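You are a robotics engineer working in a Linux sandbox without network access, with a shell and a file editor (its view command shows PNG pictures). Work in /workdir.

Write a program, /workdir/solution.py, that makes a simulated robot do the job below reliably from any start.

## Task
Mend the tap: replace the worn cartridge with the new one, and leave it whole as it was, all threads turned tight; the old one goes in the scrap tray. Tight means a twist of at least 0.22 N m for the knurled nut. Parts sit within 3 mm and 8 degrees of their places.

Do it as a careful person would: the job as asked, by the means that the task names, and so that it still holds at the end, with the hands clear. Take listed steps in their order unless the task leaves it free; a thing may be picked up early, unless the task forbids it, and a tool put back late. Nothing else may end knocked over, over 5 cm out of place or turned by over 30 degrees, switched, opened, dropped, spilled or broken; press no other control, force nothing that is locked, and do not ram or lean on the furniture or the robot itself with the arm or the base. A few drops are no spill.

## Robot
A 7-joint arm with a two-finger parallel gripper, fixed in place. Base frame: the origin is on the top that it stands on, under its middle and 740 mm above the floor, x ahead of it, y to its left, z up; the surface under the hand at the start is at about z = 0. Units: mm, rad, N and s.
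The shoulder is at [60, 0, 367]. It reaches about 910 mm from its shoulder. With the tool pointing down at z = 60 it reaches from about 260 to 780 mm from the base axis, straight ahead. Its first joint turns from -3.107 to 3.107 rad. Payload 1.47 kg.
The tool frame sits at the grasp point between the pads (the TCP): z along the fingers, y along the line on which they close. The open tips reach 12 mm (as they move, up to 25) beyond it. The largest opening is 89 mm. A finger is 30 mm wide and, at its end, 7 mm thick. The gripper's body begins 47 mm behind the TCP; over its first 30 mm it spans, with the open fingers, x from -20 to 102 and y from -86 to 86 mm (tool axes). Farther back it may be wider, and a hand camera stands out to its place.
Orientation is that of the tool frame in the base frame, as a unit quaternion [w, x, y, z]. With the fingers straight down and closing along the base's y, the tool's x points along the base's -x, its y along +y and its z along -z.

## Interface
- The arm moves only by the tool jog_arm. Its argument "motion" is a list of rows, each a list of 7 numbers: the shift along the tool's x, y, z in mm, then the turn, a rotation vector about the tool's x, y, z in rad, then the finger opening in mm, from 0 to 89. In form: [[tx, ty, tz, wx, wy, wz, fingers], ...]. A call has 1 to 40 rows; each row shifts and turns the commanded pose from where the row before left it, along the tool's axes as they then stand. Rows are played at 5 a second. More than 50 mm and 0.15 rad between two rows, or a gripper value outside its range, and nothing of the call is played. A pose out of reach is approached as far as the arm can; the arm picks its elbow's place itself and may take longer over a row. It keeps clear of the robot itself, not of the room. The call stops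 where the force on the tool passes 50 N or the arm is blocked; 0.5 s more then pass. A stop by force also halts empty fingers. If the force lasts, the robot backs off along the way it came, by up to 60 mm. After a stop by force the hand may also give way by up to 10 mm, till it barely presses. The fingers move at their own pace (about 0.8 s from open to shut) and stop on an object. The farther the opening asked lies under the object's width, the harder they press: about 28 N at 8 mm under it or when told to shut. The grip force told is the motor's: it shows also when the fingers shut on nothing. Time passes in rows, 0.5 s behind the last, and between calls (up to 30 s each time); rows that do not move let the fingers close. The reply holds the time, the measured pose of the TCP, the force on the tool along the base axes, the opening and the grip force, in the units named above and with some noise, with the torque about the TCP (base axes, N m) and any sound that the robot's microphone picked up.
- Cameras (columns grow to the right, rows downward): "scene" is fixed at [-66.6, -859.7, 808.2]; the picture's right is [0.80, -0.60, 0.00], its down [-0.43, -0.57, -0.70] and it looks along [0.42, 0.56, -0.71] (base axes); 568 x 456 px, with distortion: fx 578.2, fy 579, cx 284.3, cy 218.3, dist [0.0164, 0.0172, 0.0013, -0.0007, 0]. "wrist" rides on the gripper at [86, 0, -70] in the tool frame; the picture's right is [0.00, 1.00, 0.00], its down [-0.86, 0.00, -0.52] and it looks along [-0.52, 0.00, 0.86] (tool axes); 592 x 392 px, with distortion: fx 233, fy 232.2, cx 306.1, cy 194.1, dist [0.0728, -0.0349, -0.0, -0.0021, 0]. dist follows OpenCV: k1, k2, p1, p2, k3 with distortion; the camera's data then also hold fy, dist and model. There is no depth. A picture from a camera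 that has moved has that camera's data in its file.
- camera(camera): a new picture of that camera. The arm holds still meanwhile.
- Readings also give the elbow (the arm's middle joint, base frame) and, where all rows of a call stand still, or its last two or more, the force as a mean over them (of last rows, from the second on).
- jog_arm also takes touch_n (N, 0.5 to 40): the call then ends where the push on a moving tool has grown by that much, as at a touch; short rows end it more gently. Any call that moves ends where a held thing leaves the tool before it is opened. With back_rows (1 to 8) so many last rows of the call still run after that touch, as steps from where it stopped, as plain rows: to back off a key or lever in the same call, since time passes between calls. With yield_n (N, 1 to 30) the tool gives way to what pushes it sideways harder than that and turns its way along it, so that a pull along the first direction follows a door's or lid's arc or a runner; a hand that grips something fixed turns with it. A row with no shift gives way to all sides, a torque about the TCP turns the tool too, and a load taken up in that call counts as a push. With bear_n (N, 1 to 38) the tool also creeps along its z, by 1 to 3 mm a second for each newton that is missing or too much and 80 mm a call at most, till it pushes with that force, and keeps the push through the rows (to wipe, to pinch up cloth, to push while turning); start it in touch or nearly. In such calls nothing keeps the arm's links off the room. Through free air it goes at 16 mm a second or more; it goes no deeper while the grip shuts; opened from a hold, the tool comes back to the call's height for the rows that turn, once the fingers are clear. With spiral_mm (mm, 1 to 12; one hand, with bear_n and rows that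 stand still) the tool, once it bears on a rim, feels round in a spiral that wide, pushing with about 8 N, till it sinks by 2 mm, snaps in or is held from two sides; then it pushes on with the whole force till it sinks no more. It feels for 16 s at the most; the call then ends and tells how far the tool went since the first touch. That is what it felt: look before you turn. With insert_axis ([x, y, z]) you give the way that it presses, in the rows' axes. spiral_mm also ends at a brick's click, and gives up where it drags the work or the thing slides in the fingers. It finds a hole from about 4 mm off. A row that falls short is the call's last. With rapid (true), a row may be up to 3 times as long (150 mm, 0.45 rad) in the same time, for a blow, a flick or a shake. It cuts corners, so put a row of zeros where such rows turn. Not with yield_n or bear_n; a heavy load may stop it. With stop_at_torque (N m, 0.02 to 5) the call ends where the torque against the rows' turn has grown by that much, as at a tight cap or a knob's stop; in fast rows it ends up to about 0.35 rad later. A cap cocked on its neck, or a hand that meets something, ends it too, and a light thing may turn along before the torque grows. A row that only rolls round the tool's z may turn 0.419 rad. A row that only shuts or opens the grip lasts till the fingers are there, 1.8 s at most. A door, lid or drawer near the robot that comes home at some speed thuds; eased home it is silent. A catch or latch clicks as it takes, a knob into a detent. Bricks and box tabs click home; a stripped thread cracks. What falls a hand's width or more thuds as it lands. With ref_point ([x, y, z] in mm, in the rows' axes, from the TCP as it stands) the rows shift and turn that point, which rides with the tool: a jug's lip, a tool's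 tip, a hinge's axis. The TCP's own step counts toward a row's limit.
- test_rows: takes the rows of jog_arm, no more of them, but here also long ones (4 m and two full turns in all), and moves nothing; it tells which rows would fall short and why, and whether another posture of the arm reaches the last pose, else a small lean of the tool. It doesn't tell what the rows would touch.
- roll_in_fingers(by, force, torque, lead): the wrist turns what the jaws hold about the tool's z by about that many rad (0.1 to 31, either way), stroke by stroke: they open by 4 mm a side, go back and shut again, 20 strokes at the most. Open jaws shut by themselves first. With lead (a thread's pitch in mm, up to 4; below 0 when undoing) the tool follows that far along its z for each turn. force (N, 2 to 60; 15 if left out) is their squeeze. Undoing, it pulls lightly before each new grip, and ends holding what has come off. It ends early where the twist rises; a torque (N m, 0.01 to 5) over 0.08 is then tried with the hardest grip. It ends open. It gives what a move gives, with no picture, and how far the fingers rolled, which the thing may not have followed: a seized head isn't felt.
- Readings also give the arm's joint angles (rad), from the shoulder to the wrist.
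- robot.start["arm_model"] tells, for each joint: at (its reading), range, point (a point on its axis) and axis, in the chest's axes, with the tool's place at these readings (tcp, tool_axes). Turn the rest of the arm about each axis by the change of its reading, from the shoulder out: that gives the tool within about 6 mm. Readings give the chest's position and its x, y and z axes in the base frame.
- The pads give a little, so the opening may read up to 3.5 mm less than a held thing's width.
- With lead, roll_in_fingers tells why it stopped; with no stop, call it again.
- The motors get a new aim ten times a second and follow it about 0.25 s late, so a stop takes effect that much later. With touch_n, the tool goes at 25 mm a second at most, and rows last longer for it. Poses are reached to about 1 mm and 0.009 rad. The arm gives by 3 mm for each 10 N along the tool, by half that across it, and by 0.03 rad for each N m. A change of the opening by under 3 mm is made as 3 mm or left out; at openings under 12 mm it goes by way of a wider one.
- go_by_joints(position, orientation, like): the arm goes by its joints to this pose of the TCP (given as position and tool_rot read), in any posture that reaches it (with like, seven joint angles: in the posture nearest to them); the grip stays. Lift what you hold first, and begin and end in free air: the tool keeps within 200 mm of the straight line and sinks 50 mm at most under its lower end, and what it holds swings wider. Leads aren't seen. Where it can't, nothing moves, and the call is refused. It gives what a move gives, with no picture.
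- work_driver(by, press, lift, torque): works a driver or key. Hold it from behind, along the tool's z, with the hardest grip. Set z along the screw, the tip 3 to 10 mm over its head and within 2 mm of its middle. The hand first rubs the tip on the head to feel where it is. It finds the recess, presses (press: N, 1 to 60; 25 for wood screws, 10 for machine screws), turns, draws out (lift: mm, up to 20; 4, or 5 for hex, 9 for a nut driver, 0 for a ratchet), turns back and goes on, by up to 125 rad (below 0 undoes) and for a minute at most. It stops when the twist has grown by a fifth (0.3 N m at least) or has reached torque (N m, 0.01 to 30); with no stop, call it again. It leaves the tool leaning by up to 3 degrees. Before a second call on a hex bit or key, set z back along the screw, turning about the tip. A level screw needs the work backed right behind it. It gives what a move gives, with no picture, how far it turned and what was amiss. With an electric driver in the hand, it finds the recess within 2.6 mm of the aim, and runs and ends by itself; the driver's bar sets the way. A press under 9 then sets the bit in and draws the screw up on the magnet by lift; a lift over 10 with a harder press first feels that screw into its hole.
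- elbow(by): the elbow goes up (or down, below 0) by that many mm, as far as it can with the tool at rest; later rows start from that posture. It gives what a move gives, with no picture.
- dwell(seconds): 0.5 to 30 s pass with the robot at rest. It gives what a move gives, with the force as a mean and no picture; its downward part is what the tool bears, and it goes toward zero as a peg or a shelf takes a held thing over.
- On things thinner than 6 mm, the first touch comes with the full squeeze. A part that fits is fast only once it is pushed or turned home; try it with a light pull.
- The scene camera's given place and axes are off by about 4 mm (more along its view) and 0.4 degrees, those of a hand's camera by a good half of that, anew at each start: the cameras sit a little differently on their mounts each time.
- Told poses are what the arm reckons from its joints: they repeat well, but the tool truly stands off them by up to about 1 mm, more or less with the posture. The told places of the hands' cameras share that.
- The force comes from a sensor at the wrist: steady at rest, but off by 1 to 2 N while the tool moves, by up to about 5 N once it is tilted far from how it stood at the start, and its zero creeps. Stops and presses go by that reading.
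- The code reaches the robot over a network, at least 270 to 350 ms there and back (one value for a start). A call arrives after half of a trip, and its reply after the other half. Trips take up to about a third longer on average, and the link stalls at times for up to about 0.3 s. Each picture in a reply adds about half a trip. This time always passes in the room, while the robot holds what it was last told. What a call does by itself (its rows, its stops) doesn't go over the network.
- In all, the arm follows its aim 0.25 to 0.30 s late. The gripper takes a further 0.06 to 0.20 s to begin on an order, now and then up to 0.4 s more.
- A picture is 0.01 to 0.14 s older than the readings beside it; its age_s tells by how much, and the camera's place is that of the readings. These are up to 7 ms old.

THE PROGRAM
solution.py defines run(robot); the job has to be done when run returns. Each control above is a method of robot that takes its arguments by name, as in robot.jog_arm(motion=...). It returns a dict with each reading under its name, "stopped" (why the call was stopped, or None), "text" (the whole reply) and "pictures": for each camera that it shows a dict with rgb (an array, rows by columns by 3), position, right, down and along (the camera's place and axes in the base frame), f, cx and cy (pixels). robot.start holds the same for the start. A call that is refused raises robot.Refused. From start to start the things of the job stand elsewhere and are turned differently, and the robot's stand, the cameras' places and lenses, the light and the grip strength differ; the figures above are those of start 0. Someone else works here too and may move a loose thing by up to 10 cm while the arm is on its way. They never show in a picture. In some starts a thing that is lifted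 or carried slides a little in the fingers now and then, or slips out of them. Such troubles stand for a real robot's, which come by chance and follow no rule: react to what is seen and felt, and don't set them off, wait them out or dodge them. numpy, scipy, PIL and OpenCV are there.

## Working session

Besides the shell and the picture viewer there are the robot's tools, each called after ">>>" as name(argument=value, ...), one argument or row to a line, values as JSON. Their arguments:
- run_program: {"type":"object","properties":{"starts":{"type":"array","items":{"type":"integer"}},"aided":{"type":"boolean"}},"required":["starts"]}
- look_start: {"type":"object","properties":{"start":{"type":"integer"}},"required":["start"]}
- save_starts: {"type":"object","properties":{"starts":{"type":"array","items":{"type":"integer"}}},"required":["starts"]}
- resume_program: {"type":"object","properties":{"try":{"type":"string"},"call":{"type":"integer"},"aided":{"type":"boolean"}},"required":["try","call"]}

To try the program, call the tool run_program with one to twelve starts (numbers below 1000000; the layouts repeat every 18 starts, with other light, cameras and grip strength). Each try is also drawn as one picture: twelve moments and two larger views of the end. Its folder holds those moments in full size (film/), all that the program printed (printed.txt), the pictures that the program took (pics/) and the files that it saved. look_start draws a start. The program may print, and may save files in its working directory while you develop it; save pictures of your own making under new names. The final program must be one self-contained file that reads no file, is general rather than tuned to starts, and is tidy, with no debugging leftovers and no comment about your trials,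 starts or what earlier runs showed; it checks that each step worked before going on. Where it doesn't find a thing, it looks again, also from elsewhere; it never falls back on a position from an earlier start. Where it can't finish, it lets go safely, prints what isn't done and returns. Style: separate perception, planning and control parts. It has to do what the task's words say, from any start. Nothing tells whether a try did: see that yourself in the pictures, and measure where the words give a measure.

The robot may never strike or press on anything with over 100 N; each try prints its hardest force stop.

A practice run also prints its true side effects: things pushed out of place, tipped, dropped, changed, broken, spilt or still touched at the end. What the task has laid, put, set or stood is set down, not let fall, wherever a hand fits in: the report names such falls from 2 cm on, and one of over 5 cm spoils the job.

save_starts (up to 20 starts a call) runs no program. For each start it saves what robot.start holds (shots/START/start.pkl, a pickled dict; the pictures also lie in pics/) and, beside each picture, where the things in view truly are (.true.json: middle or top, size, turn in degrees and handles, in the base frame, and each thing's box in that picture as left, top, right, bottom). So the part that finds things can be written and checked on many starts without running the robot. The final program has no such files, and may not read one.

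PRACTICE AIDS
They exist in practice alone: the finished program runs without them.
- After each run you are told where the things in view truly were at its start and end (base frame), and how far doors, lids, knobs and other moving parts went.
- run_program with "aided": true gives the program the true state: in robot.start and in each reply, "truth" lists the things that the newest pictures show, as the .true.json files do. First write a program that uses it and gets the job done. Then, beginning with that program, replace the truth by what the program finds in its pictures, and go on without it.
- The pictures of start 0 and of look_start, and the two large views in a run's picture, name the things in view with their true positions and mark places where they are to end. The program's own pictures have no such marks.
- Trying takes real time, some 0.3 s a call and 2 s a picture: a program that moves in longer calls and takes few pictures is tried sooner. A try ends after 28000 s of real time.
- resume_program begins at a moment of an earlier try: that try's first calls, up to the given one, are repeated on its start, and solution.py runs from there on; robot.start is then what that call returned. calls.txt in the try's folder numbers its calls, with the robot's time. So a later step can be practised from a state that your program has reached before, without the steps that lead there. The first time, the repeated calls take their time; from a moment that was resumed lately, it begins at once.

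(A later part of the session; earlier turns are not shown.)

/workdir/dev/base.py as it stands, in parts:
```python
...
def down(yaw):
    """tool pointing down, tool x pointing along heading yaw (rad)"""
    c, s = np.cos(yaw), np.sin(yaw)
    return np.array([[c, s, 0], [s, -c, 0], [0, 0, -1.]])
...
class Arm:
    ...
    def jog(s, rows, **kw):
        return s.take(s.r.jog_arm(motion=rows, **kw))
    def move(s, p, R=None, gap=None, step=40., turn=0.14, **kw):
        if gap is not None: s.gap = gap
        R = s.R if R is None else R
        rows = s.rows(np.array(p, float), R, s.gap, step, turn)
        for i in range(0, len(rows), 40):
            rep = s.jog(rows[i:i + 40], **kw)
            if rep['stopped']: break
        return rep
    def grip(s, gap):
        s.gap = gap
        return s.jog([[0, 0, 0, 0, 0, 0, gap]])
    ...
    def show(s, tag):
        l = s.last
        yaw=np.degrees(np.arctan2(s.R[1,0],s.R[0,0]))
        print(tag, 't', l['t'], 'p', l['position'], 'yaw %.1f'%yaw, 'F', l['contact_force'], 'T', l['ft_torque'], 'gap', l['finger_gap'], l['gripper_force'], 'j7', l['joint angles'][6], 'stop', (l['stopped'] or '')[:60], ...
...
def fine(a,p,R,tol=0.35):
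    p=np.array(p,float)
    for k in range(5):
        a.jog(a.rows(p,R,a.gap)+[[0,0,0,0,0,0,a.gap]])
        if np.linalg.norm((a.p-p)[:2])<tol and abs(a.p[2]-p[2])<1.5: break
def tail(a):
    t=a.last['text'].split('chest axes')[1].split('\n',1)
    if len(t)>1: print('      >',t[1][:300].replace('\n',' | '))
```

```bash
cd /workdir; ls; ls dev runs; cat dev/base.py; cat dev/e14.py; cat dev/geo.py; cat dev/mont.py
```

```text
dev
pics
runs
shots
solution.py
start0
dev:
base.py
e1.py
e10.py
e11.py
e12.py
e13.py
e14.py
e2.py
e3.py
e4.py
e5.py
e6.py
e7.py
e8.py
e9.py
geo.py
mont.py

runs:
002_start0
003_start0
004_start0
005_start0
006_start0
007_start0
007_start8
008_start0
009_start0
010_start0
011_start0
012_start0
013_start0
014_start0
015_start0
import numpy as np, cv2, pickle
from scipy.spatial.transform import Rotation as Rot

CAM_IN_TOOL = np.array([86., 0., -70.])
def quat_to_R(q): return Rot.from_quat([q[1], q[2], q[3], q[0]]).as_matrix()
def R_to_quat(R):
    x, y, z, w = Rot.from_matrix(R).as_quat(); return [float(w), float(x), float(y), float(z)]
def down(yaw):
    """tool pointing down, tool x pointing along heading yaw (rad)"""
    c, s = np.cos(yaw), np.sin(yaw)
    return np.array([[c, s, 0], [s, -c, 0], [0, 0, -1.]])
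def cam_pose(eye, target, right=None):
    """tool pose for which the wrist camera stands at eye and looks at target"""
    eye = np.array(eye, float); a = np.array(target, float) - eye; a /= np.linalg.norm(a)
    if right is None: right = np.cross(a, [0, 0, -1.])*-1
    r = np.array(right, float); r -= a * (r @ a); r /= np.linalg.norm(r)
    d = np.cross(a, r)
    C = np.column_stack([r, d, a])
    Ct = np.column_stack([[0, 1, 0], [-0.856, 0, -0.517], [-0.517, 0, 0.856]])
    R = C @ Ct.T
    R = Rot.from_matrix(R).as_matrix()
    return eye - R @ CAM_IN_TOOL, R

class Arm:
    def __init__(s, robot):
        s.r = robot; s.take(robot.start); s.gap = 89. if s.last['finger_gap']>85 else s.last['finger_gap']; s.n=0
    def take(s, rep):
        s.last = rep
        if 'position' in rep:
            s.p = np.array(rep['position'], float); s.R = quat_to_R(rep['tool_rot'])
            s.q = rep.get('joint angles')
        return rep
    def rows(s, p, R, gap, step=40., turn=0.14, p0=None, R0=None):
        p0 = s.p if p0 is None else p0; R0 = s.R if R0 is None else R0
        w = Rot.from_matrix(R0.T @ R).as_rotvec()
        n = int(max(1, np.ceil(np.linalg.norm(p - p0) / step), np.ceil(np.linalg.norm(w) / turn)))
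        out = []; Rk = R0
        for k in range(n):
            out.append([*map(float, Rk.T @ (p - p0) / n), *map(float, w / n), float(gap)])
            Rk = Rk @ Rot.from_rotvec(w / n).as_matrix()
        return out
    def jog(s, rows, **kw):
        return s.take(s.r.jog_arm(motion=rows, **kw))
    def move(s, p, R=None, gap=None, step=40., turn=0.14, **kw):
        if gap is not None: s.gap = gap
        R = s.R if R is None else R
        rows = s.rows(np.array(p, float), R, s.gap, step, turn)
        for i in range(0, len(rows), 40):
            rep = s.jog(rows[i:i + 40], **kw)
            if rep['stopped']: break
        return rep
    def grip(s, gap):
        s.gap = gap
        return s.jog([[0, 0, 0, 0, 0, 0, gap]])
    def shot(s, name, cam='wrist'):
        rep = s.r.camera(camera=cam)
        pic = rep['pictures'][cam]
        d = dict(pic); d['tcp'] = s.p.copy(); d['R'] = s.R.copy(); d['truth'] = rep.get('truth'); d['gap']=s.last.get('finger_gap')
        pickle.dump(d, open(f'{name}.pkl', 'wb')); s.pic=rep
        return pic
    def show(s, tag):
        l = s.last
        yaw=np.degrees(np.arctan2(s.R[1,0],s.R[0,0]))
        print(tag, 't', l['t'], 'p', l['position'], 'yaw %.1f'%yaw, 'F', l['contact_force'], 'T', l['ft_torque'], 'gap', l['finger_gap'], l['gripper_force'], 'j7', l['joint angles'][6], 'stop', (l['stopped'] or '')[:60], l.get('sound',''))
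def tr(a, rep=None):
    for t in (rep or a.last).get('truth') or []:
        if t['name'] not in ('tap leaflet','scrap','tool box','tool box lid','scrap tray'): print('    ', {k:v for k,v in t.items() if k!='box'})
def fine(a,p,R,tol=0.35):
    p=np.array(p,float)
    for k in range(5):
        a.jog(a.rows(p,R,a.gap)+[[0,0,0,0,0,0,a.gap]])
        if np.linalg.norm((a.p-p)[:2])<tol and abs(a.p[2]-p[2])<1.5: break
def tail(a):
    t=a.last['text'].split('chest axes')[1].split('\n',1)
    if len(t)>1: print('      >',t[1][:300].replace('\n',' | '))
def zz(a,n):
    rep=a.r.camera(camera='wrist')
    return [(t['centre'][2],t['foot_top_z']) for t in rep['truth'] if t['name']==n]
def pull(a,n,tag,k=10):
    out=[]
    for i in range(k):
        a.jog([[0,0,-0.5,0,0,0,a.gap]]+[[0,0,0,0,0,0,a.gap]]*2); out.append((a.last['position'][2],a.last['mean force'][2])); tail(a)
    print(tag,out,zz(a,n))
def run(robot):
    a = Arm(robot); a.gap=70
    c = np.array([325.0,-500.1,0]); D=down(np.pi)
    a.move([c[0],c[1],220],D)
    for n,z,g in (('tap handle',152,70),('dome cover',117,80)):
        a.gap=g; fine(a,[c[0],c[1],z],D); print(n,'before',zz(a,n)); a.grip(0); a.show('grip'); print(zz(a,n))
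        pull(a,n,'first pull')
        for f in (5,12,17):
            a.move([c[0],c[1],z+8],D)
            a.jog([[0,0,1.,0,0,0,0]]*16,touch_n=f,yield_n=1.5); a.show('down %s'%f); tail(a); print(zz(a,n))
            if f>5: a.jog([[0,0,0,0,0,0,0]]*5,bear_n=f,yield_n=1.5); a.show('bear'); tail(a); print(zz(a,n))
            a.grip(g); a.take(robot.dwell(seconds=3)); print('released',zz(a,n))
            fine(a,[c[0],c[1],z],D); a.grip(0)
            pull(a,n,'pull after %s'%f)
        if n=='tap handle':
            a.move([c[0],c[1],220],D); a.move([200,-580,220],D); a.move([200,-580,45],D)
            a.jog([[0,0,1.5,0,0,0,0]]*30,touch_n=3); a.grip(60); a.move([200,-580,220],D); a.move([c[0],c[1],220],D,gap=80)
import numpy as np, cv2, pickle, json
from scipy.spatial.transform import Rotation as Rot
from scipy.optimize import least_squares
class Cam:
    def __init__(s, pic, delta=None):
        s.rgb=pic['rgb']; s.pic=pic
        A=np.column_stack([pic['right'],pic['down'],pic['along']]).astype(float)
        u,_,vt=np.linalg.svd(A); A=u@vt
        s.o=np.array(pic['position'],float); s.A=A
        if delta is not None:
            s.o=s.o+A@delta[:3]; s.A=A@Rot.from_rotvec(delta[3:]).as_matrix()
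        s.K=np.array([[pic['f'],0,pic['cx']],[0,pic.get('fy',pic['f']),pic['cy']],[0,0,1.]]); s.d=np.array(pic.get('dist',[0]*5),float)
    def proj(s,P):
        P=np.asarray(P,float); q=(P-s.o)@s.A; x=q[...,0]/q[...,2]; y=q[...,1]/q[...,2]; r=x*x+y*y; k1,k2,p1,p2,k3=s.d
        g=1+r*(k1+r*(k2+r*k3))
        return np.stack([s.K[0,0]*(x*g+2*p1*x*y+p2*(r+2*x*x))+s.K[0,2], s.K[1,1]*(y*g+p1*(r+2*y*y)+2*p2*x*y)+s.K[1,2]],-1)
    def ray(s,uv):
        n=cv2.undistortPoints(np.asarray(uv,float).reshape(-1,1,2),s.K,s.d).reshape(-1,2)
        return np.c_[n,np.ones(len(n))]@s.A.T
    def hit(s,uv,z):
        r=s.ray(uv); return s.o+r*((z-s.o[2])/r[:,2:3])
def L(f): return pickle.load(open(f,'rb'))
def circ(c,r,z,n=72):
    a=np.linspace(0,2*np.pi,n); return np.c_[c[0]+r*np.cos(a),c[1]+r*np.sin(a),np.full(n,z)]
def draw(cam,curves,crop=None,scale=4,col=(255,0,255)):
    im=cam.rgb; x0,y0,x1,y1=crop or (0,0,im.shape[1],im.shape[0])
    x0=max(0,x0);y0=max(0,y0)
    im=cv2.resize(np.ascontiguousarray(im[y0:y1,x0:x1]),None,fx=scale,fy=scale,interpolation=cv2.INTER_CUBIC)
    for c in curves:
        p=(cam.proj(c)-[x0,y0]+0.5)*scale-0.5
        cv2.polylines(im,[np.round(p*16).astype(np.int32)],False,col,1,cv2.LINE_AA,4)
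    return im
def ortho(cam,c,half,z,res):
    xs=np.arange(-half[0],half[0],res); ys=np.arange(half[1],-half[1],-res)
    X,Y=np.meshgrid(xs+c[0],ys+c[1]); uv=cam.proj(np.stack([X,Y,np.full_like(X,z)],-1)).astype(np.float32)
    return cv2.remap(cam.rgb,uv[...,0],uv[...,1],cv2.INTER_CUBIC)
import sys,pickle,numpy as np,cv2
def load(f):
    if f.endswith('.pkl'): return pickle.load(open(f,'rb'))['rgb']
    return cv2.imread(f)[:,:,::-1]
def mont(ims,out,cols=2,scale=1.,labels=None):
    ims=[cv2.resize(np.ascontiguousarray(i),None,fx=scale,fy=scale,interpolation=cv2.INTER_CUBIC) for i in ims]
    H=max(i.shape[0] for i in ims);W=max(i.shape[1] for i in ims)
    rows=(len(ims)+cols-1)//cols
    o=np.zeros((rows*H,cols*W,3),np.uint8)
    for j,i in enumerate(ims):
        o[(j//cols)*H:(j//cols)*H+i.shape[0],(j%cols)*W:(j%cols)*W+i.shape[1]]=i
        if labels: cv2.putText(o,str(labels[j]),((j%cols)*W+3,(j//cols)*H+14),0,0.45,(255,255,0),1,cv2.LINE_AA)
    cv2.imwrite(out,o[:,:,::-1])
if __name__=='__main__':
    out,cols,scale=sys.argv[1],int(sys.argv[2]),float(sys.argv[3])
    fs=sys.argv[4:]
    crop=None
    if fs[0].startswith('c='): crop=list(map(int,fs[0][2:].split(',')));fs=fs[1:]
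    ims=[load(f) for f in fs]
    if crop: ims=[i[crop[1]:crop[3],crop[0]:crop[2]] for i in ims]
    mont(ims,out,cols,scale,[f.split('/')[-1] for f in fs])
```

View /workdir/start0/pics/000_scene.png

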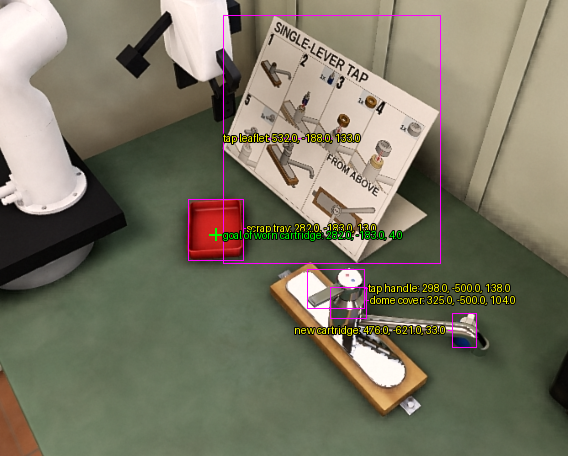

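```bash
cd /workdir; cat runs/015_start0/printed.txt | cut -c1-420; cat runs/015_start0/calls.txt | head -150 | cut -c1-150 | awk 'NR%6==0'
```

```text
tap handle before [(138.0, [122.0, 154.0])]
grip t 11.9 p [325.2, -500.0, 152.8] yaw -180.0 F [-0.2, 0.0, 0.2] T [0.0, -0.07, -0.01] gap 39.5 27.7 j7 2.061 stop  
[(138.0, [122.0, 155.0])]
      > heard: pop
first pull [(152.8, 0.1), (152.8, -1.48), (152.8, -2.66), (152.8, -4.18), (152.8, -5.65), (152.8, -5.77), (152.8, -8.3), (152.9, -8.73), (158.3, -1.1), (157.6, -0.97)] [(143.0, [127.0, 159.0])]
down 5 t 32.2 p [325.1, -500.6, 153.9] yaw -179.9 F [0.0, 0.3, 0.6] T [-0.01, 0.0, 0.0] gap 39.5 28.0 j7 2.059 stop stopped in row 11: the force on the tool changed by as much  
      > stopped in row 11: the force on the tool changed by as much as was asked; the commanded pose now lies on the row's line, as far along as the tool got
[(140.0, [123.0, 156.0])]
released [(140.0, [123.0, 156.0])]
pull after 5 [(152.5, -0.26), (152.5, -0.27), (153.2, -0.32), (153.1, -0.28), (153.9, -0.85), (154.8, -0.9), (154.7, -0.95), (155.2, -0.89), (156.1, -0.95), (156.1, -0.95)] [(144.0, [128.0, 160.0])]
down 12 t 66.2 p [325.4, -500.3, 151.5] yaw -180.0 F [-0.4, 0.4, 0.5] T [0.02, 0.01, -0.01] gap 39.5 27.5 j7 2.063 stop stopped in row 16: the force on the tool changed by as much  
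      > stopped in row 16: the force on the tool changed by as much as was asked; the commanded pose now lies on the row's line, as far along as the tool got
[(140.0, [123.0, 156.0])]
bear t 68.7 p [325.3, -500.2, 151.4] yaw 180.0 F [-0.2, 0.8, 9.6] T [0.02, 0.0, -0.01] gap 39.5 27.7 j7 2.061 stop  
[(139.0, [123.0, 156.0])]
released [(140.0, [123.0, 156.0])]
pull after 12 [(152.6, -0.18), (153.0, -0.26), (154.2, -0.33), (154.1, -0.32), (154.7, -0.99), (155.5, -1.0), (155.5, -0.98), (156.0, -1.0), (156.8, -1.02), (156.7, -1.01)] [(144.0, [128.0, 160.0])]
down 17 t 105.2 p [325.2, -500.6, 152.2] yaw 179.8 F [-2.9, 3.8, 11.2] T [-0.01, -0.03, -0.03] gap 39.5 27.1 j7 2.051 stop  
[(140.0, [123.0, 156.0])]
bear t 107.7 p [325.0, -500.4, 152.1] yaw 179.9 F [-0.5, 1.3, 16.2] T [0.0, 0.0, -0.02] gap 39.5 27.8 j7 2.049 stop  
[(139.0, [123.0, 156.0])]
released [(140.0, [123.0, 156.0])]
pull after 17 [(151.7, 0.05), (152.4, -0.2), (152.4, -0.19), (153.4, -0.22), (154.0, -0.81), (154.0, -0.86), (154.6, -0.73), (155.6, -0.75), (156.2, -0.8), (156.2, -0.8)] [(144.0, [128.0, 160.0])]
dome cover before [(104.0, [90.0, 118.0])]
grip t 159.3 p [325.1, -500.1, 117.1] yaw 180.0 F [0.1, -0.2, -0.1] T [0.05, 0.03, -0.01] gap 52.4 28.0 j7 2.033 stop  
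[(104.0, [90.0, 118.0])]
      > heard: pop
first pull [(117.1, -0.48), (117.1, -3.18), (118.7, -0.33), (118.8, -0.55), (119.7, -0.66), (119.7, -0.66), (120.7, -0.59), (121.3, -0.64), (121.3, -0.65), (122.5, -0.67)] [(109.0, [95.0, 123.0])]
down 5 t 181.2 p [325.0, -500.6, 118.6] yaw 180.0 F [-0.2, 0.2, 0.6] T [0.09, -0.01, 0.0] gap 52.4 27.1 j7 2.037 stop stopped in row 11: the force on the tool changed by as much  
      > stopped in row 11: the force on the tool changed by as much as was asked; the commanded pose now lies on the row's line, as far along as the tool got
[(105.0, [91.0, 120.0])]
released [(105.0, [91.0, 119.0])]
pull after 5 [(117.4, -0.36), (118.3, -0.46), (119.2, -0.49), (119.2, -0.45), (120.0, -0.53), (120.0, -0.52), (120.9, -0.48), (120.9, -0.5), (121.8, -0.38), (121.8, -0.4)] [(110.0, [96.0, 124.0])]
down 12 t 217.5 p [325.1, -500.4, 117.4] yaw 180.0 F [0.1, 0.9, 1.0] T [0.0, 0.07, -0.01] gap 52.4 27.5 j7 2.03 stop stopped in row 16: the force on the tool changed by as much  
      > stopped in row 16: the force on the tool changed by as much as was asked; the commanded pose now lies on the row's line, as far along as the tool got
[(105.0, [91.0, 120.0])]
bear t 219.9 p [325.0, -500.4, 117.2] yaw 179.9 F [-0.4, 0.3, 9.8] T [0.07, 0.12, 0.0] gap 52.4 27.5 j7 2.03 stop  
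[(105.0, [91.0, 119.0])]
released [(105.0, [91.0, 119.0])]
pull after 12 [(117.1, 0.05), (118.0, -0.1), (118.0, -0.12), (118.8, -0.18), (118.8, -0.18), (119.9, -0.43), (119.9, -0.43), (120.8, -0.55), (121.4, -0.53), (121.4, -0.55)] [(110.0, [96.0, 124.0])]
down 17 t 254.0 p [325.6, -501.0, 116.7] yaw -179.9 F [-1.5, 2.5, 11.2] T [0.02, 0.0, 0.0] gap 52.4 27.6 j7 2.016 stop  
[(105.0, [90.0, 120.0])]
bear t 256.4 p [325.4, -500.8, 116.6] yaw -179.9 F [-0.3, 1.4, 15.7] T [0.03, 0.04, 0.0] gap 52.4 27.3 j7 2.016 stop  
[(105.0, [91.0, 119.0])]
released [(105.0, [91.0, 119.0])]
pull after 17 [(117.1, -0.38), (117.1, -0.42), (118.0, -0.56), (118.0, -0.56), (119.0, -0.65), (119.7, -0.62), (119.7, -0.65), (121.0, -0.59), (121.0, -0.54), (121.6, -0.42)] [(111.0, [97.0, 125.0])]
6 9.1 s jog_arm
12 17.0 s jog_arm
18 26.2 s jog_arm
24 34.3 s jog_arm
30 45.0 s jog_arm
36 54.1 s jog_arm
42 61.9 s jog_arm
48 75.0 s dwell
54 82.1 s jog_arm
60 91.9 s jog_arm
66 99.8 s camera
72 110.6 s jog_arm
78 120.3 s jog_arm
84 129.8 s jog_arm
90 138.9 s jog_arm
96 149.6 s jog_arm
102 159.3 s jog_arm
108 169.1 s jog_arm
114 177.0 s camera
120 187.5 s camera
126 196.5 s jog_arm
132 205.6 s jog_arm
138 213.3 s jog_arm
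144 226.3 s dwell
150 234.4 s jog_arm
```

```bash
cd /workdir; cat runs/014_start0/printed.txt | cut -c1-420; cat dev/e13.py; cat shots/0/pics/*scene*.true.json | head -c 3000; ls shots/0 shots/0/pics
```

```text
handle 1.2 0 -2 from [ 326.4 -500.3] t 1330.8 p [325.6, -500.5, 165.2] yaw 178.2 F [-0.7, 0.3, -0.6] T [0.02, -0.01, 0.0] gap 39.5 27.7 j7 1.752 stop stopped in row 11: the force on the tool changed by as much  
   dither t 1332.7 p [325.1, -500.0, 165.1] yaw 172.5 F [-0.1, -0.7, 1.8] T [-0.05, 0.02, 0.03] gap 39.5 27.8 j7 1.841 stop  
   dither t 1334.6 p [325.0, -499.7, 157.0] yaw 178.2 F [-0.6, -1.9, -1.1] T [-0.05, -0.02, -0.01] gap 39.5 27.8 j7 1.747 stop  
handle 0 -1.5 -2 from [ 324.8 -501.7] t 1340.6 p [325.1, -501.2, 165.7] yaw 178.2 F [-0.2, 0.9, -0.9] T [0.03, -0.01, 0.01] gap 39.5 27.5 j7 1.752 stop stopped in row 11: the force on the tool changed by as much  
   dither t 1342.5 p [325.0, -500.0, 162.9] yaw 172.7 F [1.8, -1.7, -2.0] T [-0.07, -0.06, 0.09] gap 39.5 27.4 j7 1.834 stop  
   dither t 1344.4 p [324.8, -499.7, 154.5] yaw 178.3 F [0.8, -0.3, -2.0] T [-0.01, -0.02, 0.0] gap 39.5 27.8 j7 1.74 stop  
handle 0 0 2 from [ 325.3 -500.4] t 1358.1 p [324.9, -500.0, 152.6] yaw -178.3 F [0.0, 0.0, -0.4] T [-0.03, -0.04, 0.01] gap 39.5 27.8 j7 1.684 stop stopped in row 23: the force on the tool changed by as much  
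handle 0 0 -7 from [ 324.9 -500.1] t 1364.6 p [325.0, -499.9, 165.0] yaw 173.3 F [0.0, 0.5, -0.9] T [0.0, 0.01, 0.02] gap 39.5 27.4 j7 1.826 stop stopped in row 12: the force on the tool changed by as much  
   dither t 1366.5 p [325.1, -500.0, 165.3] yaw 167.5 F [-0.5, 0.4, 3.6] T [0.0, 0.01, 0.03] gap 39.5 27.7 j7 1.918 stop  
   dither t 1368.4 p [324.9, -499.9, 165.0] yaw 173.3 F [-0.6, 1.5, 5.3] T [0.0, 0.04, 0.02] gap 39.5 27.1 j7 1.822 stop  
   dither t 1370.3 p [324.9, -499.6, 153.5] yaw 179.3 F [0.7, -1.0, -1.9] T [-0.01, -0.06, 0.01] gap 39.5 27.4 j7 1.723 stop  
handle 1 1 1 from [ 326.1 -499.3] t 1383.0 p [325.2, -499.7, 152.5] yaw -179.3 F [-0.6, 0.5, -0.4] T [-0.03, -0.03, 0.0] gap 39.5 27.5 j7 1.7 stop stopped in row 25: the force on the tool changed by as much  
     {'name': 'new cartridge', 'centre': [476.0, -621.0, 33.0], 'size': [33.0, 36.0, 66.0], 'yaw': 119.0, 'tilt': 0, 'foot_top_z': [0.0, 66.0]}
     {'name': 'knurled nut', 'centre': [325.0, -500.0, 100.0], 'size': [46.0, 46.0, 16.0], 'yaw': 11.0, 'tilt': 0, 'foot_top_z': [92.0, 108.0]}
     {'name': 'dome cover', 'centre': [325.0, -500.0, 105.0], 'size': [53.0, 53.0, 28.0], 'yaw': -90.0, 'tilt': 0, 'foot_top_z': [91.0, 119.0]}
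     {'name': 'tap handle', 'centre': [297.0, -500.0, 159.0], 'size': [40.0, 95.0, 32.0], 'yaw': -89.0, 'tilt': 0, 'foot_top_z': [142.0, 175.0]}
     {'name': 'worn cartridge', 'centre': [323.0, -500.0, 105.0], 'size': [33.0, 36.0, 66.0], 'yaw': -92.0, 'tilt': 0, 'foot_top_z': [72.0, 138.0]}
handle t 1392.4 p [325.2, -500.3, 152.3] yaw 177.9 F [0.2, 0.3, -0.7] T [0.01, 0.01, 0.0] gap 39.5 27.5 j7 1.742 stop stopped in row 24: the force on the tool changed by as much  
push 6 t 1394.3 p [325.2, -500.4, 152.2] yaw 177.9 F [-1.4, 4.2, 6.7] T [0.08, 0.04, 0.0] gap 39.5 27.8 j7 1.742 stop  
['stopped', 'text', 't', 'position', 'tool_rot', 'contact_force', 'mean force', 'ft_torque', 'finger_gap', 'gripper_force', 'joint angles', 'elbow', "joints allow a turn about the tool's z of", 'chest position', 'chest axes', 'truth', 'pictures']
     {'name': 'new cartridge', 'centre': [476.0, -621.0, 33.0], 'size': [33.0, 36.0, 66.0], 'yaw': 119.0, 'tilt': 0, 'foot_top_z': [0.0, 66.0]}
     {'name': 'knurled nut', 'centre': [325.0, -500.0, 100.0], 'size': [46.0, 46.0, 16.0], 'yaw': 11.0, 'tilt': 0, 'foot_top_z': [92.0, 108.0]}
     {'name': 'dome cover', 'centre': [325.0, -500.0, 105.0], 'size': [53.0, 53.0, 28.0], 'yaw': -90.0, 'tilt': 0, 'foot_top_z': [91.0, 119.0]}
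     {'name': 'tap handle', 'centre': [298.0, -499.0, 139.0], 'size': [40.0, 95.0, 32.0], 'yaw': -92.0, 'tilt': 0, 'foot_top_z': [123.0, 156.0]}
     {'name': 'worn cartridge', 'centre': [323.0, -500.0, 105.0], 'size': [33.0, 36.0, 66.0], 'yaw': -92.0, 'tilt': 0, 'foot_top_z': [72.0, 138.0]}
push 12 t 1396.8 p [325.2, -500.4, 152.1] yaw 177.9 F [-2.3, 7.1, 10.9] T [0.07, 0.08, 0.0] gap 39.5 27.7 j7 1.74 stop  
['stopped', 'text', 't', 'position', 'tool_rot', 'contact_force', 'mean force', 'ft_torque', 'finger_gap', 'gripper_force', 'joint angles', 'elbow', "joints allow a turn about the tool's z of", 'chest position', 'chest axes', 'truth', 'pictures']
     {'name': 'new cartridge', 'centre': [476.0, -621.0, 33.0], 'size': [33.0, 36.0, 66.0], 'yaw': 119.0, 'tilt': 0, 'foot_top_z': [0.0, 66.0]}
     {'name': 'knurled nut', 'centre': [325.0, -500.0, 100.0], 'size': [46.0, 46.0, 16.0], 'yaw': 11.0, 'tilt': 0, 'foot_top_z': [92.0, 108.0]}
     {'name': 'dome cover', 'centre': [325.0, -500.0, 105.0], 'size': [53.0, 53.0, 28.0], 'yaw': -90.0, 'tilt': 0, 'foot_top_z': [91.0, 119.0]}
     {'name': 'tap handle', 'centre': [298.0, -499.0, 139.0], 'size': [40.0, 95.0, 32.0], 'yaw': -92.0, 'tilt': 0, 'foot_top_z': [123.0, 156.0]}
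     {'name': 'worn cartridge', 'centre': [323.0, -500.0, 105.0], 'size': [33.0, 36.0, 66.0], 'yaw': -92.0, 'tilt': 0, 'foot_top_z': [72.0, 138.0]}
push 20 t 1399.2 p [325.2, -500.5, 151.9] yaw 177.9 F [-4.1, 11.1, 18.5] T [0.23, 0.13, 0.0] gap 39.5 27.9 j7 1.74 stop  
['stopped', 'text', 't', 'position', 'tool_rot', 'contact_force', 'mean force', 'ft_torque', 'finger_gap', 'gripper_force', 'joint angles', 'elbow', "joints allow a turn about the tool's z of", 'chest position', 'chest axes', 'truth', 'pictures']
     {'name': 'new cartridge', 'centre': [476.0, -621.0, 33.0], 'size': [33.0, 36.0, 66.0], 'yaw': 119.0, 'tilt': 0, 'foot_top_z': [0.0, 66.0]}
     {'name': 'knurled nut', 'centre': [325.0, -500.0, 100.0], 'size': [46.0, 46.0, 16.0], 'yaw': 11.0, 'tilt': 0, 'foot_top_z': [92.0, 108.0]}
     {'name': 'dome cover', 'centre': [325.0, -500.0, 105.0], 'size': [53.0, 53.0, 28.0], 'yaw': -90.0, 'tilt': 0, 'foot_top_z': [91.0, 119.0]}
     {'name': 'tap handle', 'centre': [298.0, -499.0, 138.0], 'size': [40.0, 95.0, 32.0], 'yaw': -92.0, 'tilt': 0, 'foot_top_z': [122.0, 155.0]}
     {'name': 'worn cartridge', 'centre': [323.0, -500.0, 105.0], 'size': [33.0, 36.0, 66.0], 'yaw': -92.0, 'tilt': 0, 'foot_top_z': [72.0, 138.0]}
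push 30 t 1401.7 p [327.2, -500.3, 141.3] yaw 178.1 F [-2.7, 12.5, 21.4] T [0.13, 0.06, 0.0] gap 39.5 27.1 j7 1.731 stop  
['stopped', 'text', 't', 'position', 'tool_rot', 'contact_force', 'mean force', 'ft_torque', 'finger_gap', 'gripper_force', 'joint angles', 'elbow', "joints allow a turn about the tool's z of", 'chest position', 'chest axes', 'truth', 'pictures']
     {'name': 'new cartridge', 'centre': [476.0, -621.0, 33.0], 'size': [33.0, 36.0, 66.0], 'yaw': 119.0, 'tilt': 0, 'foot_top_z': [0.0, 66.0]}
     {'name': 'knurled nut', 'centre': [325.0, -500.0, 100.0], 'size': [46.0, 46.0, 16.0], 'yaw': 11.0, 'tilt': 0, 'foot_top_z': [92.0, 108.0]}
     {'name': 'dome cover', 'centre': [325.0, -500.0, 105.0], 'size': [53.0, 53.0, 28.0], 'yaw': -90.0, 'tilt': 0, 'foot_top_z': [91.0, 119.0]}
     {'name': 'tap handle', 'centre': [298.0, -499.0, 138.0], 'size': [40.0, 95.0, 32.0], 'yaw': -92.0, 'tilt': 0, 'foot_top_z': [122.0, 154.0]}
     {'name': 'worn cartridge', 'centre': [323.0, -500.0, 105.0], 'size': [33.0, 36.0, 66.0], 'yaw': -92.0, 'tilt': 0, 'foot_top_z': [72.0, 138.0]}
back t 1403.4 p [327.2, -500.3, 141.3] yaw 178.1 F [-1.4, 9.2, 18.1] T [0.16, 0.08, -0.01] gap 39.5 27.5 j7 1.731 stop  
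back t 1404.5 p [327.2, -500.3, 141.3] yaw 178.1 F [-1.2, 8.1, 16.4] T [0.14, 0.03, 0.0] gap 39.5 27.0 j7 1.731 stop  
back t 1405.6 p [327.2, -500.3, 141.3] yaw 178.1 F [-0.3, 6.0, 12.1] T [0.08, 0.02, 0.0] gap 39.5 27.2 j7 1.731 stop  
back t 1406.7 p [327.2, -500.3, 141.3] yaw 178.1 F [0.2, 4.9, 10.2] T [0.07, 0.01, 0.0] gap 39.5 27.2 j7 1.731 stop  
back t 1407.8 p [327.2, -500.2, 141.3] yaw 178.1 F [1.1, 2.6, 6.4] T [0.04, -0.02, 0.0] gap 39.5 27.4 j7 1.731 stop  
back t 1409.0 p [327.2, -500.2, 141.3] yaw 178.1 F [1.5, 1.6, 4.3] T [0.01, -0.04, 0.0] gap 39.5 27.4 j7 1.731 stop  
back t 1410.0 p [327.2, -500.2, 141.3] yaw 178.1 F [2.6, -0.9, 0.5] T [0.01, -0.04, 0.0] gap 39.5 27.8 j7 1.731 stop  
back t 1411.2 p [327.2, -500.2, 141.3] yaw 178.1 F [2.5, 0.2, -0.8] T [-0.08, -0.1, 0.01] gap 39.5 27.3 j7 1.731 stop  
def run(robot):
    a = Arm(robot); a.gap=0
    c = np.array([325.0,-500.1,0]); D=down(np.pi)
    for dx,dy,dw in [(1.2,0,-2),(0,-1.5,-2),(0,0,2),(0,0,-7),(1,1,1)]:
        fine(a,[c[0]+dx,c[1]+dy,172],down(np.pi+np.radians(dw))); p=a.p.copy()
        a.jog([[0,0,1.,0,0,0,0]]*26,touch_n=6,yield_n=1.5); a.show('handle %s %s %s from %s'%(dx,dy,dw,p[:2]))
        if a.p[2]>160:
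            for w in (0.02,-0.02,-0.02,0.02):
                a.jog([[0,0,0,0,0,w,0]]*5,bear_n=5,yield_n=1.5); a.show('   dither'); tail(a)
                if a.p[2]<160: break
        a.jog([[0,0,-(172-a.p[2])/4,0,0,0,0]]*4)
    a.shot('handle2'); tr(a,a.pic)
    fine(a,[c[0],c[1],172],down(np.pi+np.radians(-2)))
    a.jog([[0,0,1.,0,0,0,0]]*26,touch_n=6,yield_n=1.5); a.show('handle')
    for f in (6,12,20,30):
        a.jog([[0,0,0,0,0,0,0]]*5,bear_n=f); a.show('push %s'%f); tail(a); print([k for k in a.last])
        a.shot('handle2'); tr(a,a.pic)
    for k in range(8):
        a.jog([[0,0,-1.5,0,0,0,0]]); a.show('back')
{"time_s": 0.0, "things": [{"name": "new cartridge", "centre": [476.0, -621.0, 33.0], "size": [33.0, 36.0, 66.0], "yaw": 119.0, "tilt": 0, "foot_top_z": [0.0, 66.0], "box": [452, 313, 476, 347]}, {"name": "dome cover", "centre": [325.0, -500.0, 104.0], "size": [53.0, 53.0, 28.0], "yaw": -90.0, "tilt": 0, "foot_top_z": [90.0, 118.0], "box": [330, 287, 366, 318]}, {"name": "tap handle", "centre": [298.0, -500.0, 138.0], "size": [40.0, 95.0, 32.0], "yaw": -90.0, "tilt": 0, "foot_top_z": [122.0, 154.0], "box": [307, 269, 364, 308]}, {"name": "scrap", "top": [282.0, -183.0, 4.0], "size": [124.0, 94.0], "yaw": -122.0}, {"name": "scrap tray", "centre": [282.0, -183.0, 13.0], "size": [130.0, 100.0, 25.0], "yaw": -122.0, "tilt": 0, "foot_top_z": [0.0, 25.0], "box": [188, 199, 243, 260]}, {"name": "tap leaflet", "centre": [532.0, -188.0, 133.0], "size": [420.0, 193.0, 265.0], "yaw": -88.0, "tilt": 0, "foot_top_z": [0.0, 265.0], "box": [223, 15, 440, 263]}]}shots/0:
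pics
start.pkl

shots/0/pics:
000_scene.json
000_scene.png
000_scene.true.json
000_wrist.json
000_wrist.png
000_wrist.true.json
```

```bash
cd /workdir; ls runs/004_start0 runs/006_start0 runs/002_start0 runs/003_start0; python3 dev/mont.py /tmp/m.png 2 1.5 runs/004_start0/d0.pkl runs/004_start0/d1.pkl runs/004_start0/dp0.pkl runs/004_start0/n0.pkl
```

```text
runs/002_start0:
calls.txt
cart0.pkl
cart1.pkl
film
film.png
leaf0.pkl
leaf1.pkl
leaf2.pkl
pics
printed.txt
side0.pkl
side1.pkl
solution.py
top0.pkl
top1.pkl
top2.pkl

runs/003_start0:
calls.txt
film
film.png
h0.pkl
h1.pkl
h1s.pkl
pics
printed.txt
solution.py

runs/004_start0:
calls.txt
d0.pkl
d1.pkl
dp0.pkl
film
film.png
hp0.pkl
n0.pkl
n1.pkl
n2.pkl
pics
printed.txt
solution.py

runs/006_start0:
c0.pkl
c1.pkl
c2.pkl
c3.pkl
c4.pkl
c5.pkl
calls.txt
film
film.png
nh.pkl
np0.pkl
pics
printed.txt
s0.pkl
s1.pkl
s2.pkl
s3.pkl
solution.py
```

View /tmp/m.png

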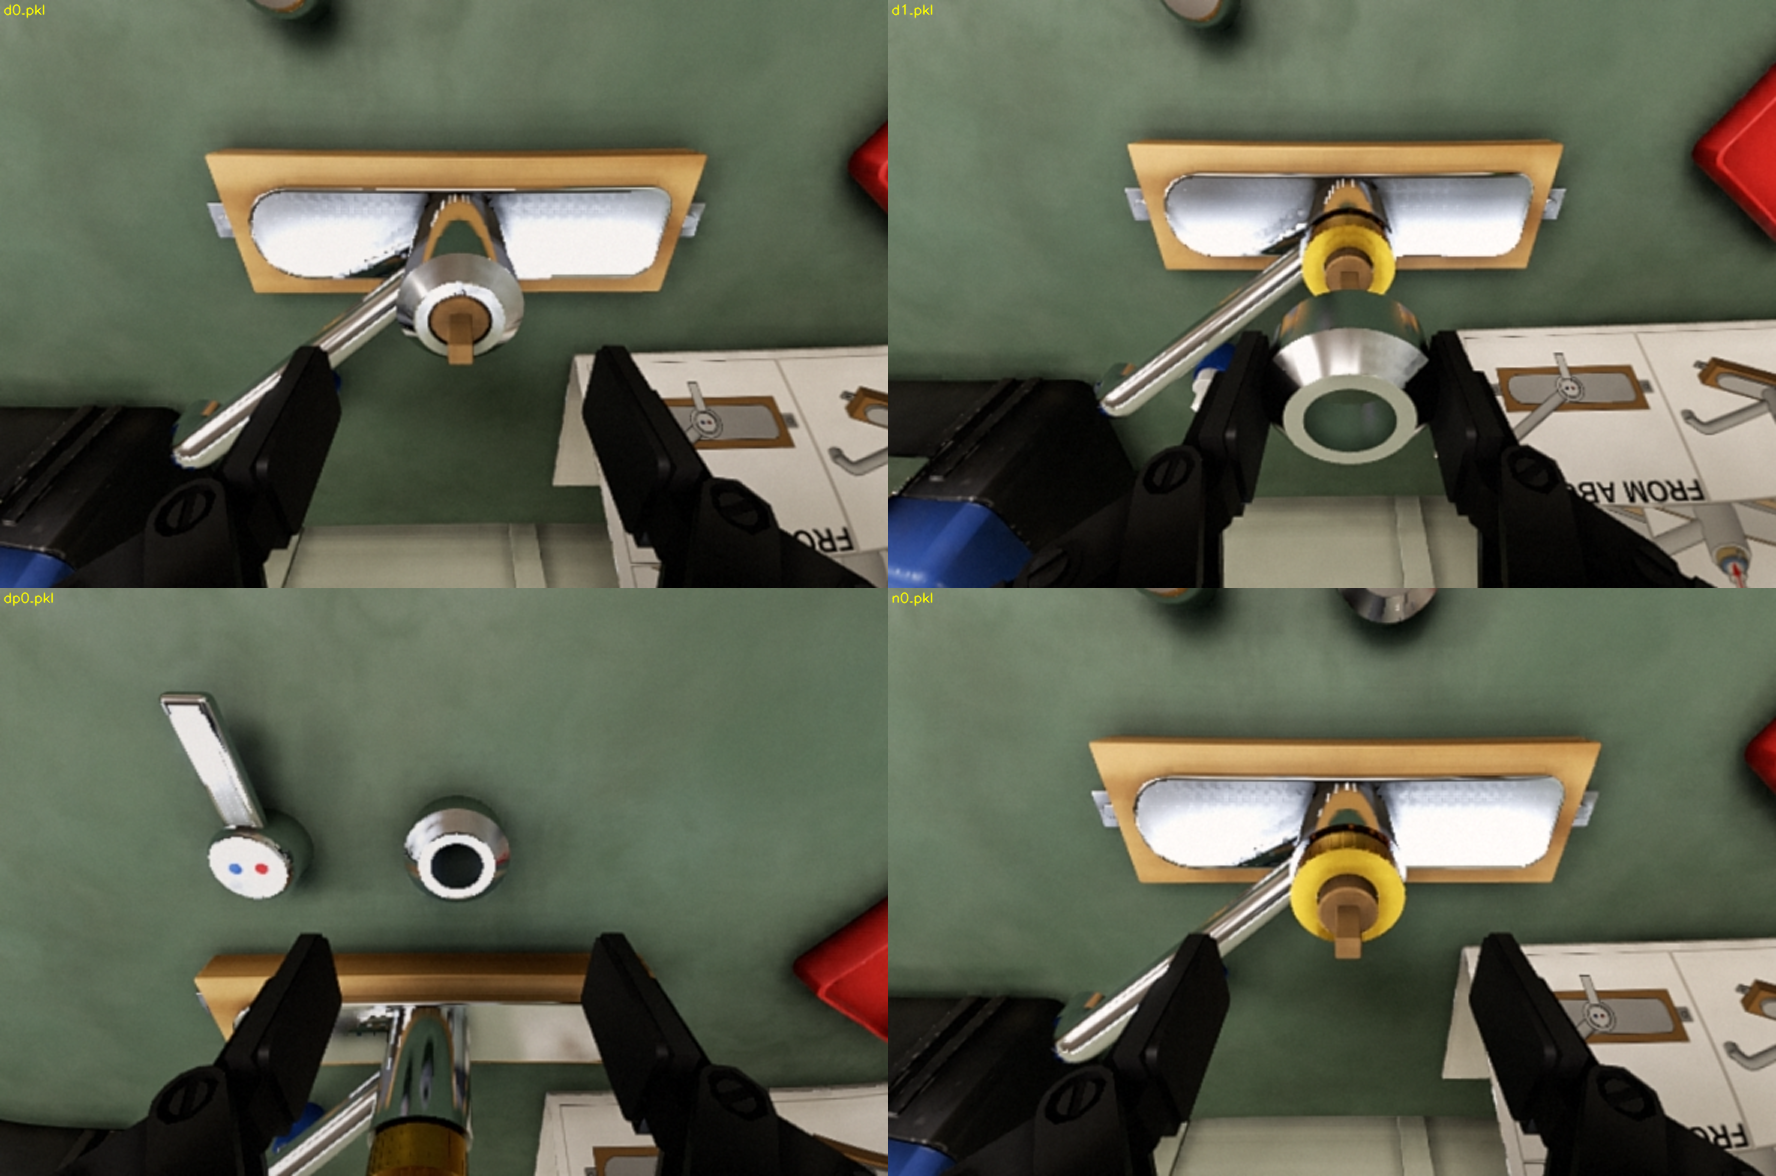

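```bash
cd /workdir; cat > dev/e15.py <<'EOF'
def zz(a,n):
    rep=a.r.camera(camera='wrist')
    return [(t['centre'],t['foot_top_z'],t['yaw'],t['tilt']) for t in rep['truth'] if t['name']==n]
def pull(a,n,tag,k=10):
    out=[]
    for i in range(k):
        a.jog([[0,0,-0.5,0,0,0,a.gap]]+[[0,0,0,0,0,0,a.gap]]*2); out.append((a.last['position'][2],a.last['mean force'][2])); tail(a)
    print(tag,out,zz(a,n))
def run(robot):
    a = Arm(robot); a.gap=70
    c = np.array([325.0,-500.1,0]); D=down(np.pi)
    a.move([c[0],c[1],220],D)
    for n,z,g,pg,top in (('tap handle',152,70,14,154),('dome cover',117,80,28,118)):
        a.gap=g; fine(a,[c[0],c[1],z],D); print(n,'before',zz(a,n)); a.grip(0); a.show('grip')
        pull(a,n,'first pull',11)
        for f in (20,26,33):
            a.move([c[0],c[1],z+8],D)
            a.jog([[0,0,1.,0,0,0,0]]*16,touch_n=5,yield_n=1.5); a.show('down'); print(zz(a,n))
            a.grip(g); a.move([c[0],c[1],top+32],D); a.grip(pg); fine(a,[c[0],c[1],top+31],D)
            a.jog([[0,0,1.,0,0,0,pg]]*12,touch_n=3); a.show('touch'); 
            a.jog([[0,0,0,0,0,0,pg]]*10,bear_n=f); a.show('bear %s'%f); print(a.last['text'][-200:]); print([k for k in a.last]); print(zz(a,n))
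            a.move([c[0],c[1],top+34],D); print('released',zz(a,n)); a.grip(g)
            fine(a,[c[0],c[1],z],D); a.grip(0)
            pull(a,n,'pull after %s'%f,12)
        if n=='tap handle':
            a.move([c[0],c[1],220],D); a.move([200,-580,220],D); a.move([200,-580,45],D)
            a.jog([[0,0,1.5,0,0,0,0]]*30,touch_n=3); a.grip(60); a.move([200,-580,220],D); a.move([c[0],c[1],220],D,gap=80)
EOF
cat dev/base.py dev/e15.py > solution.py
```

```text
(no output)
```

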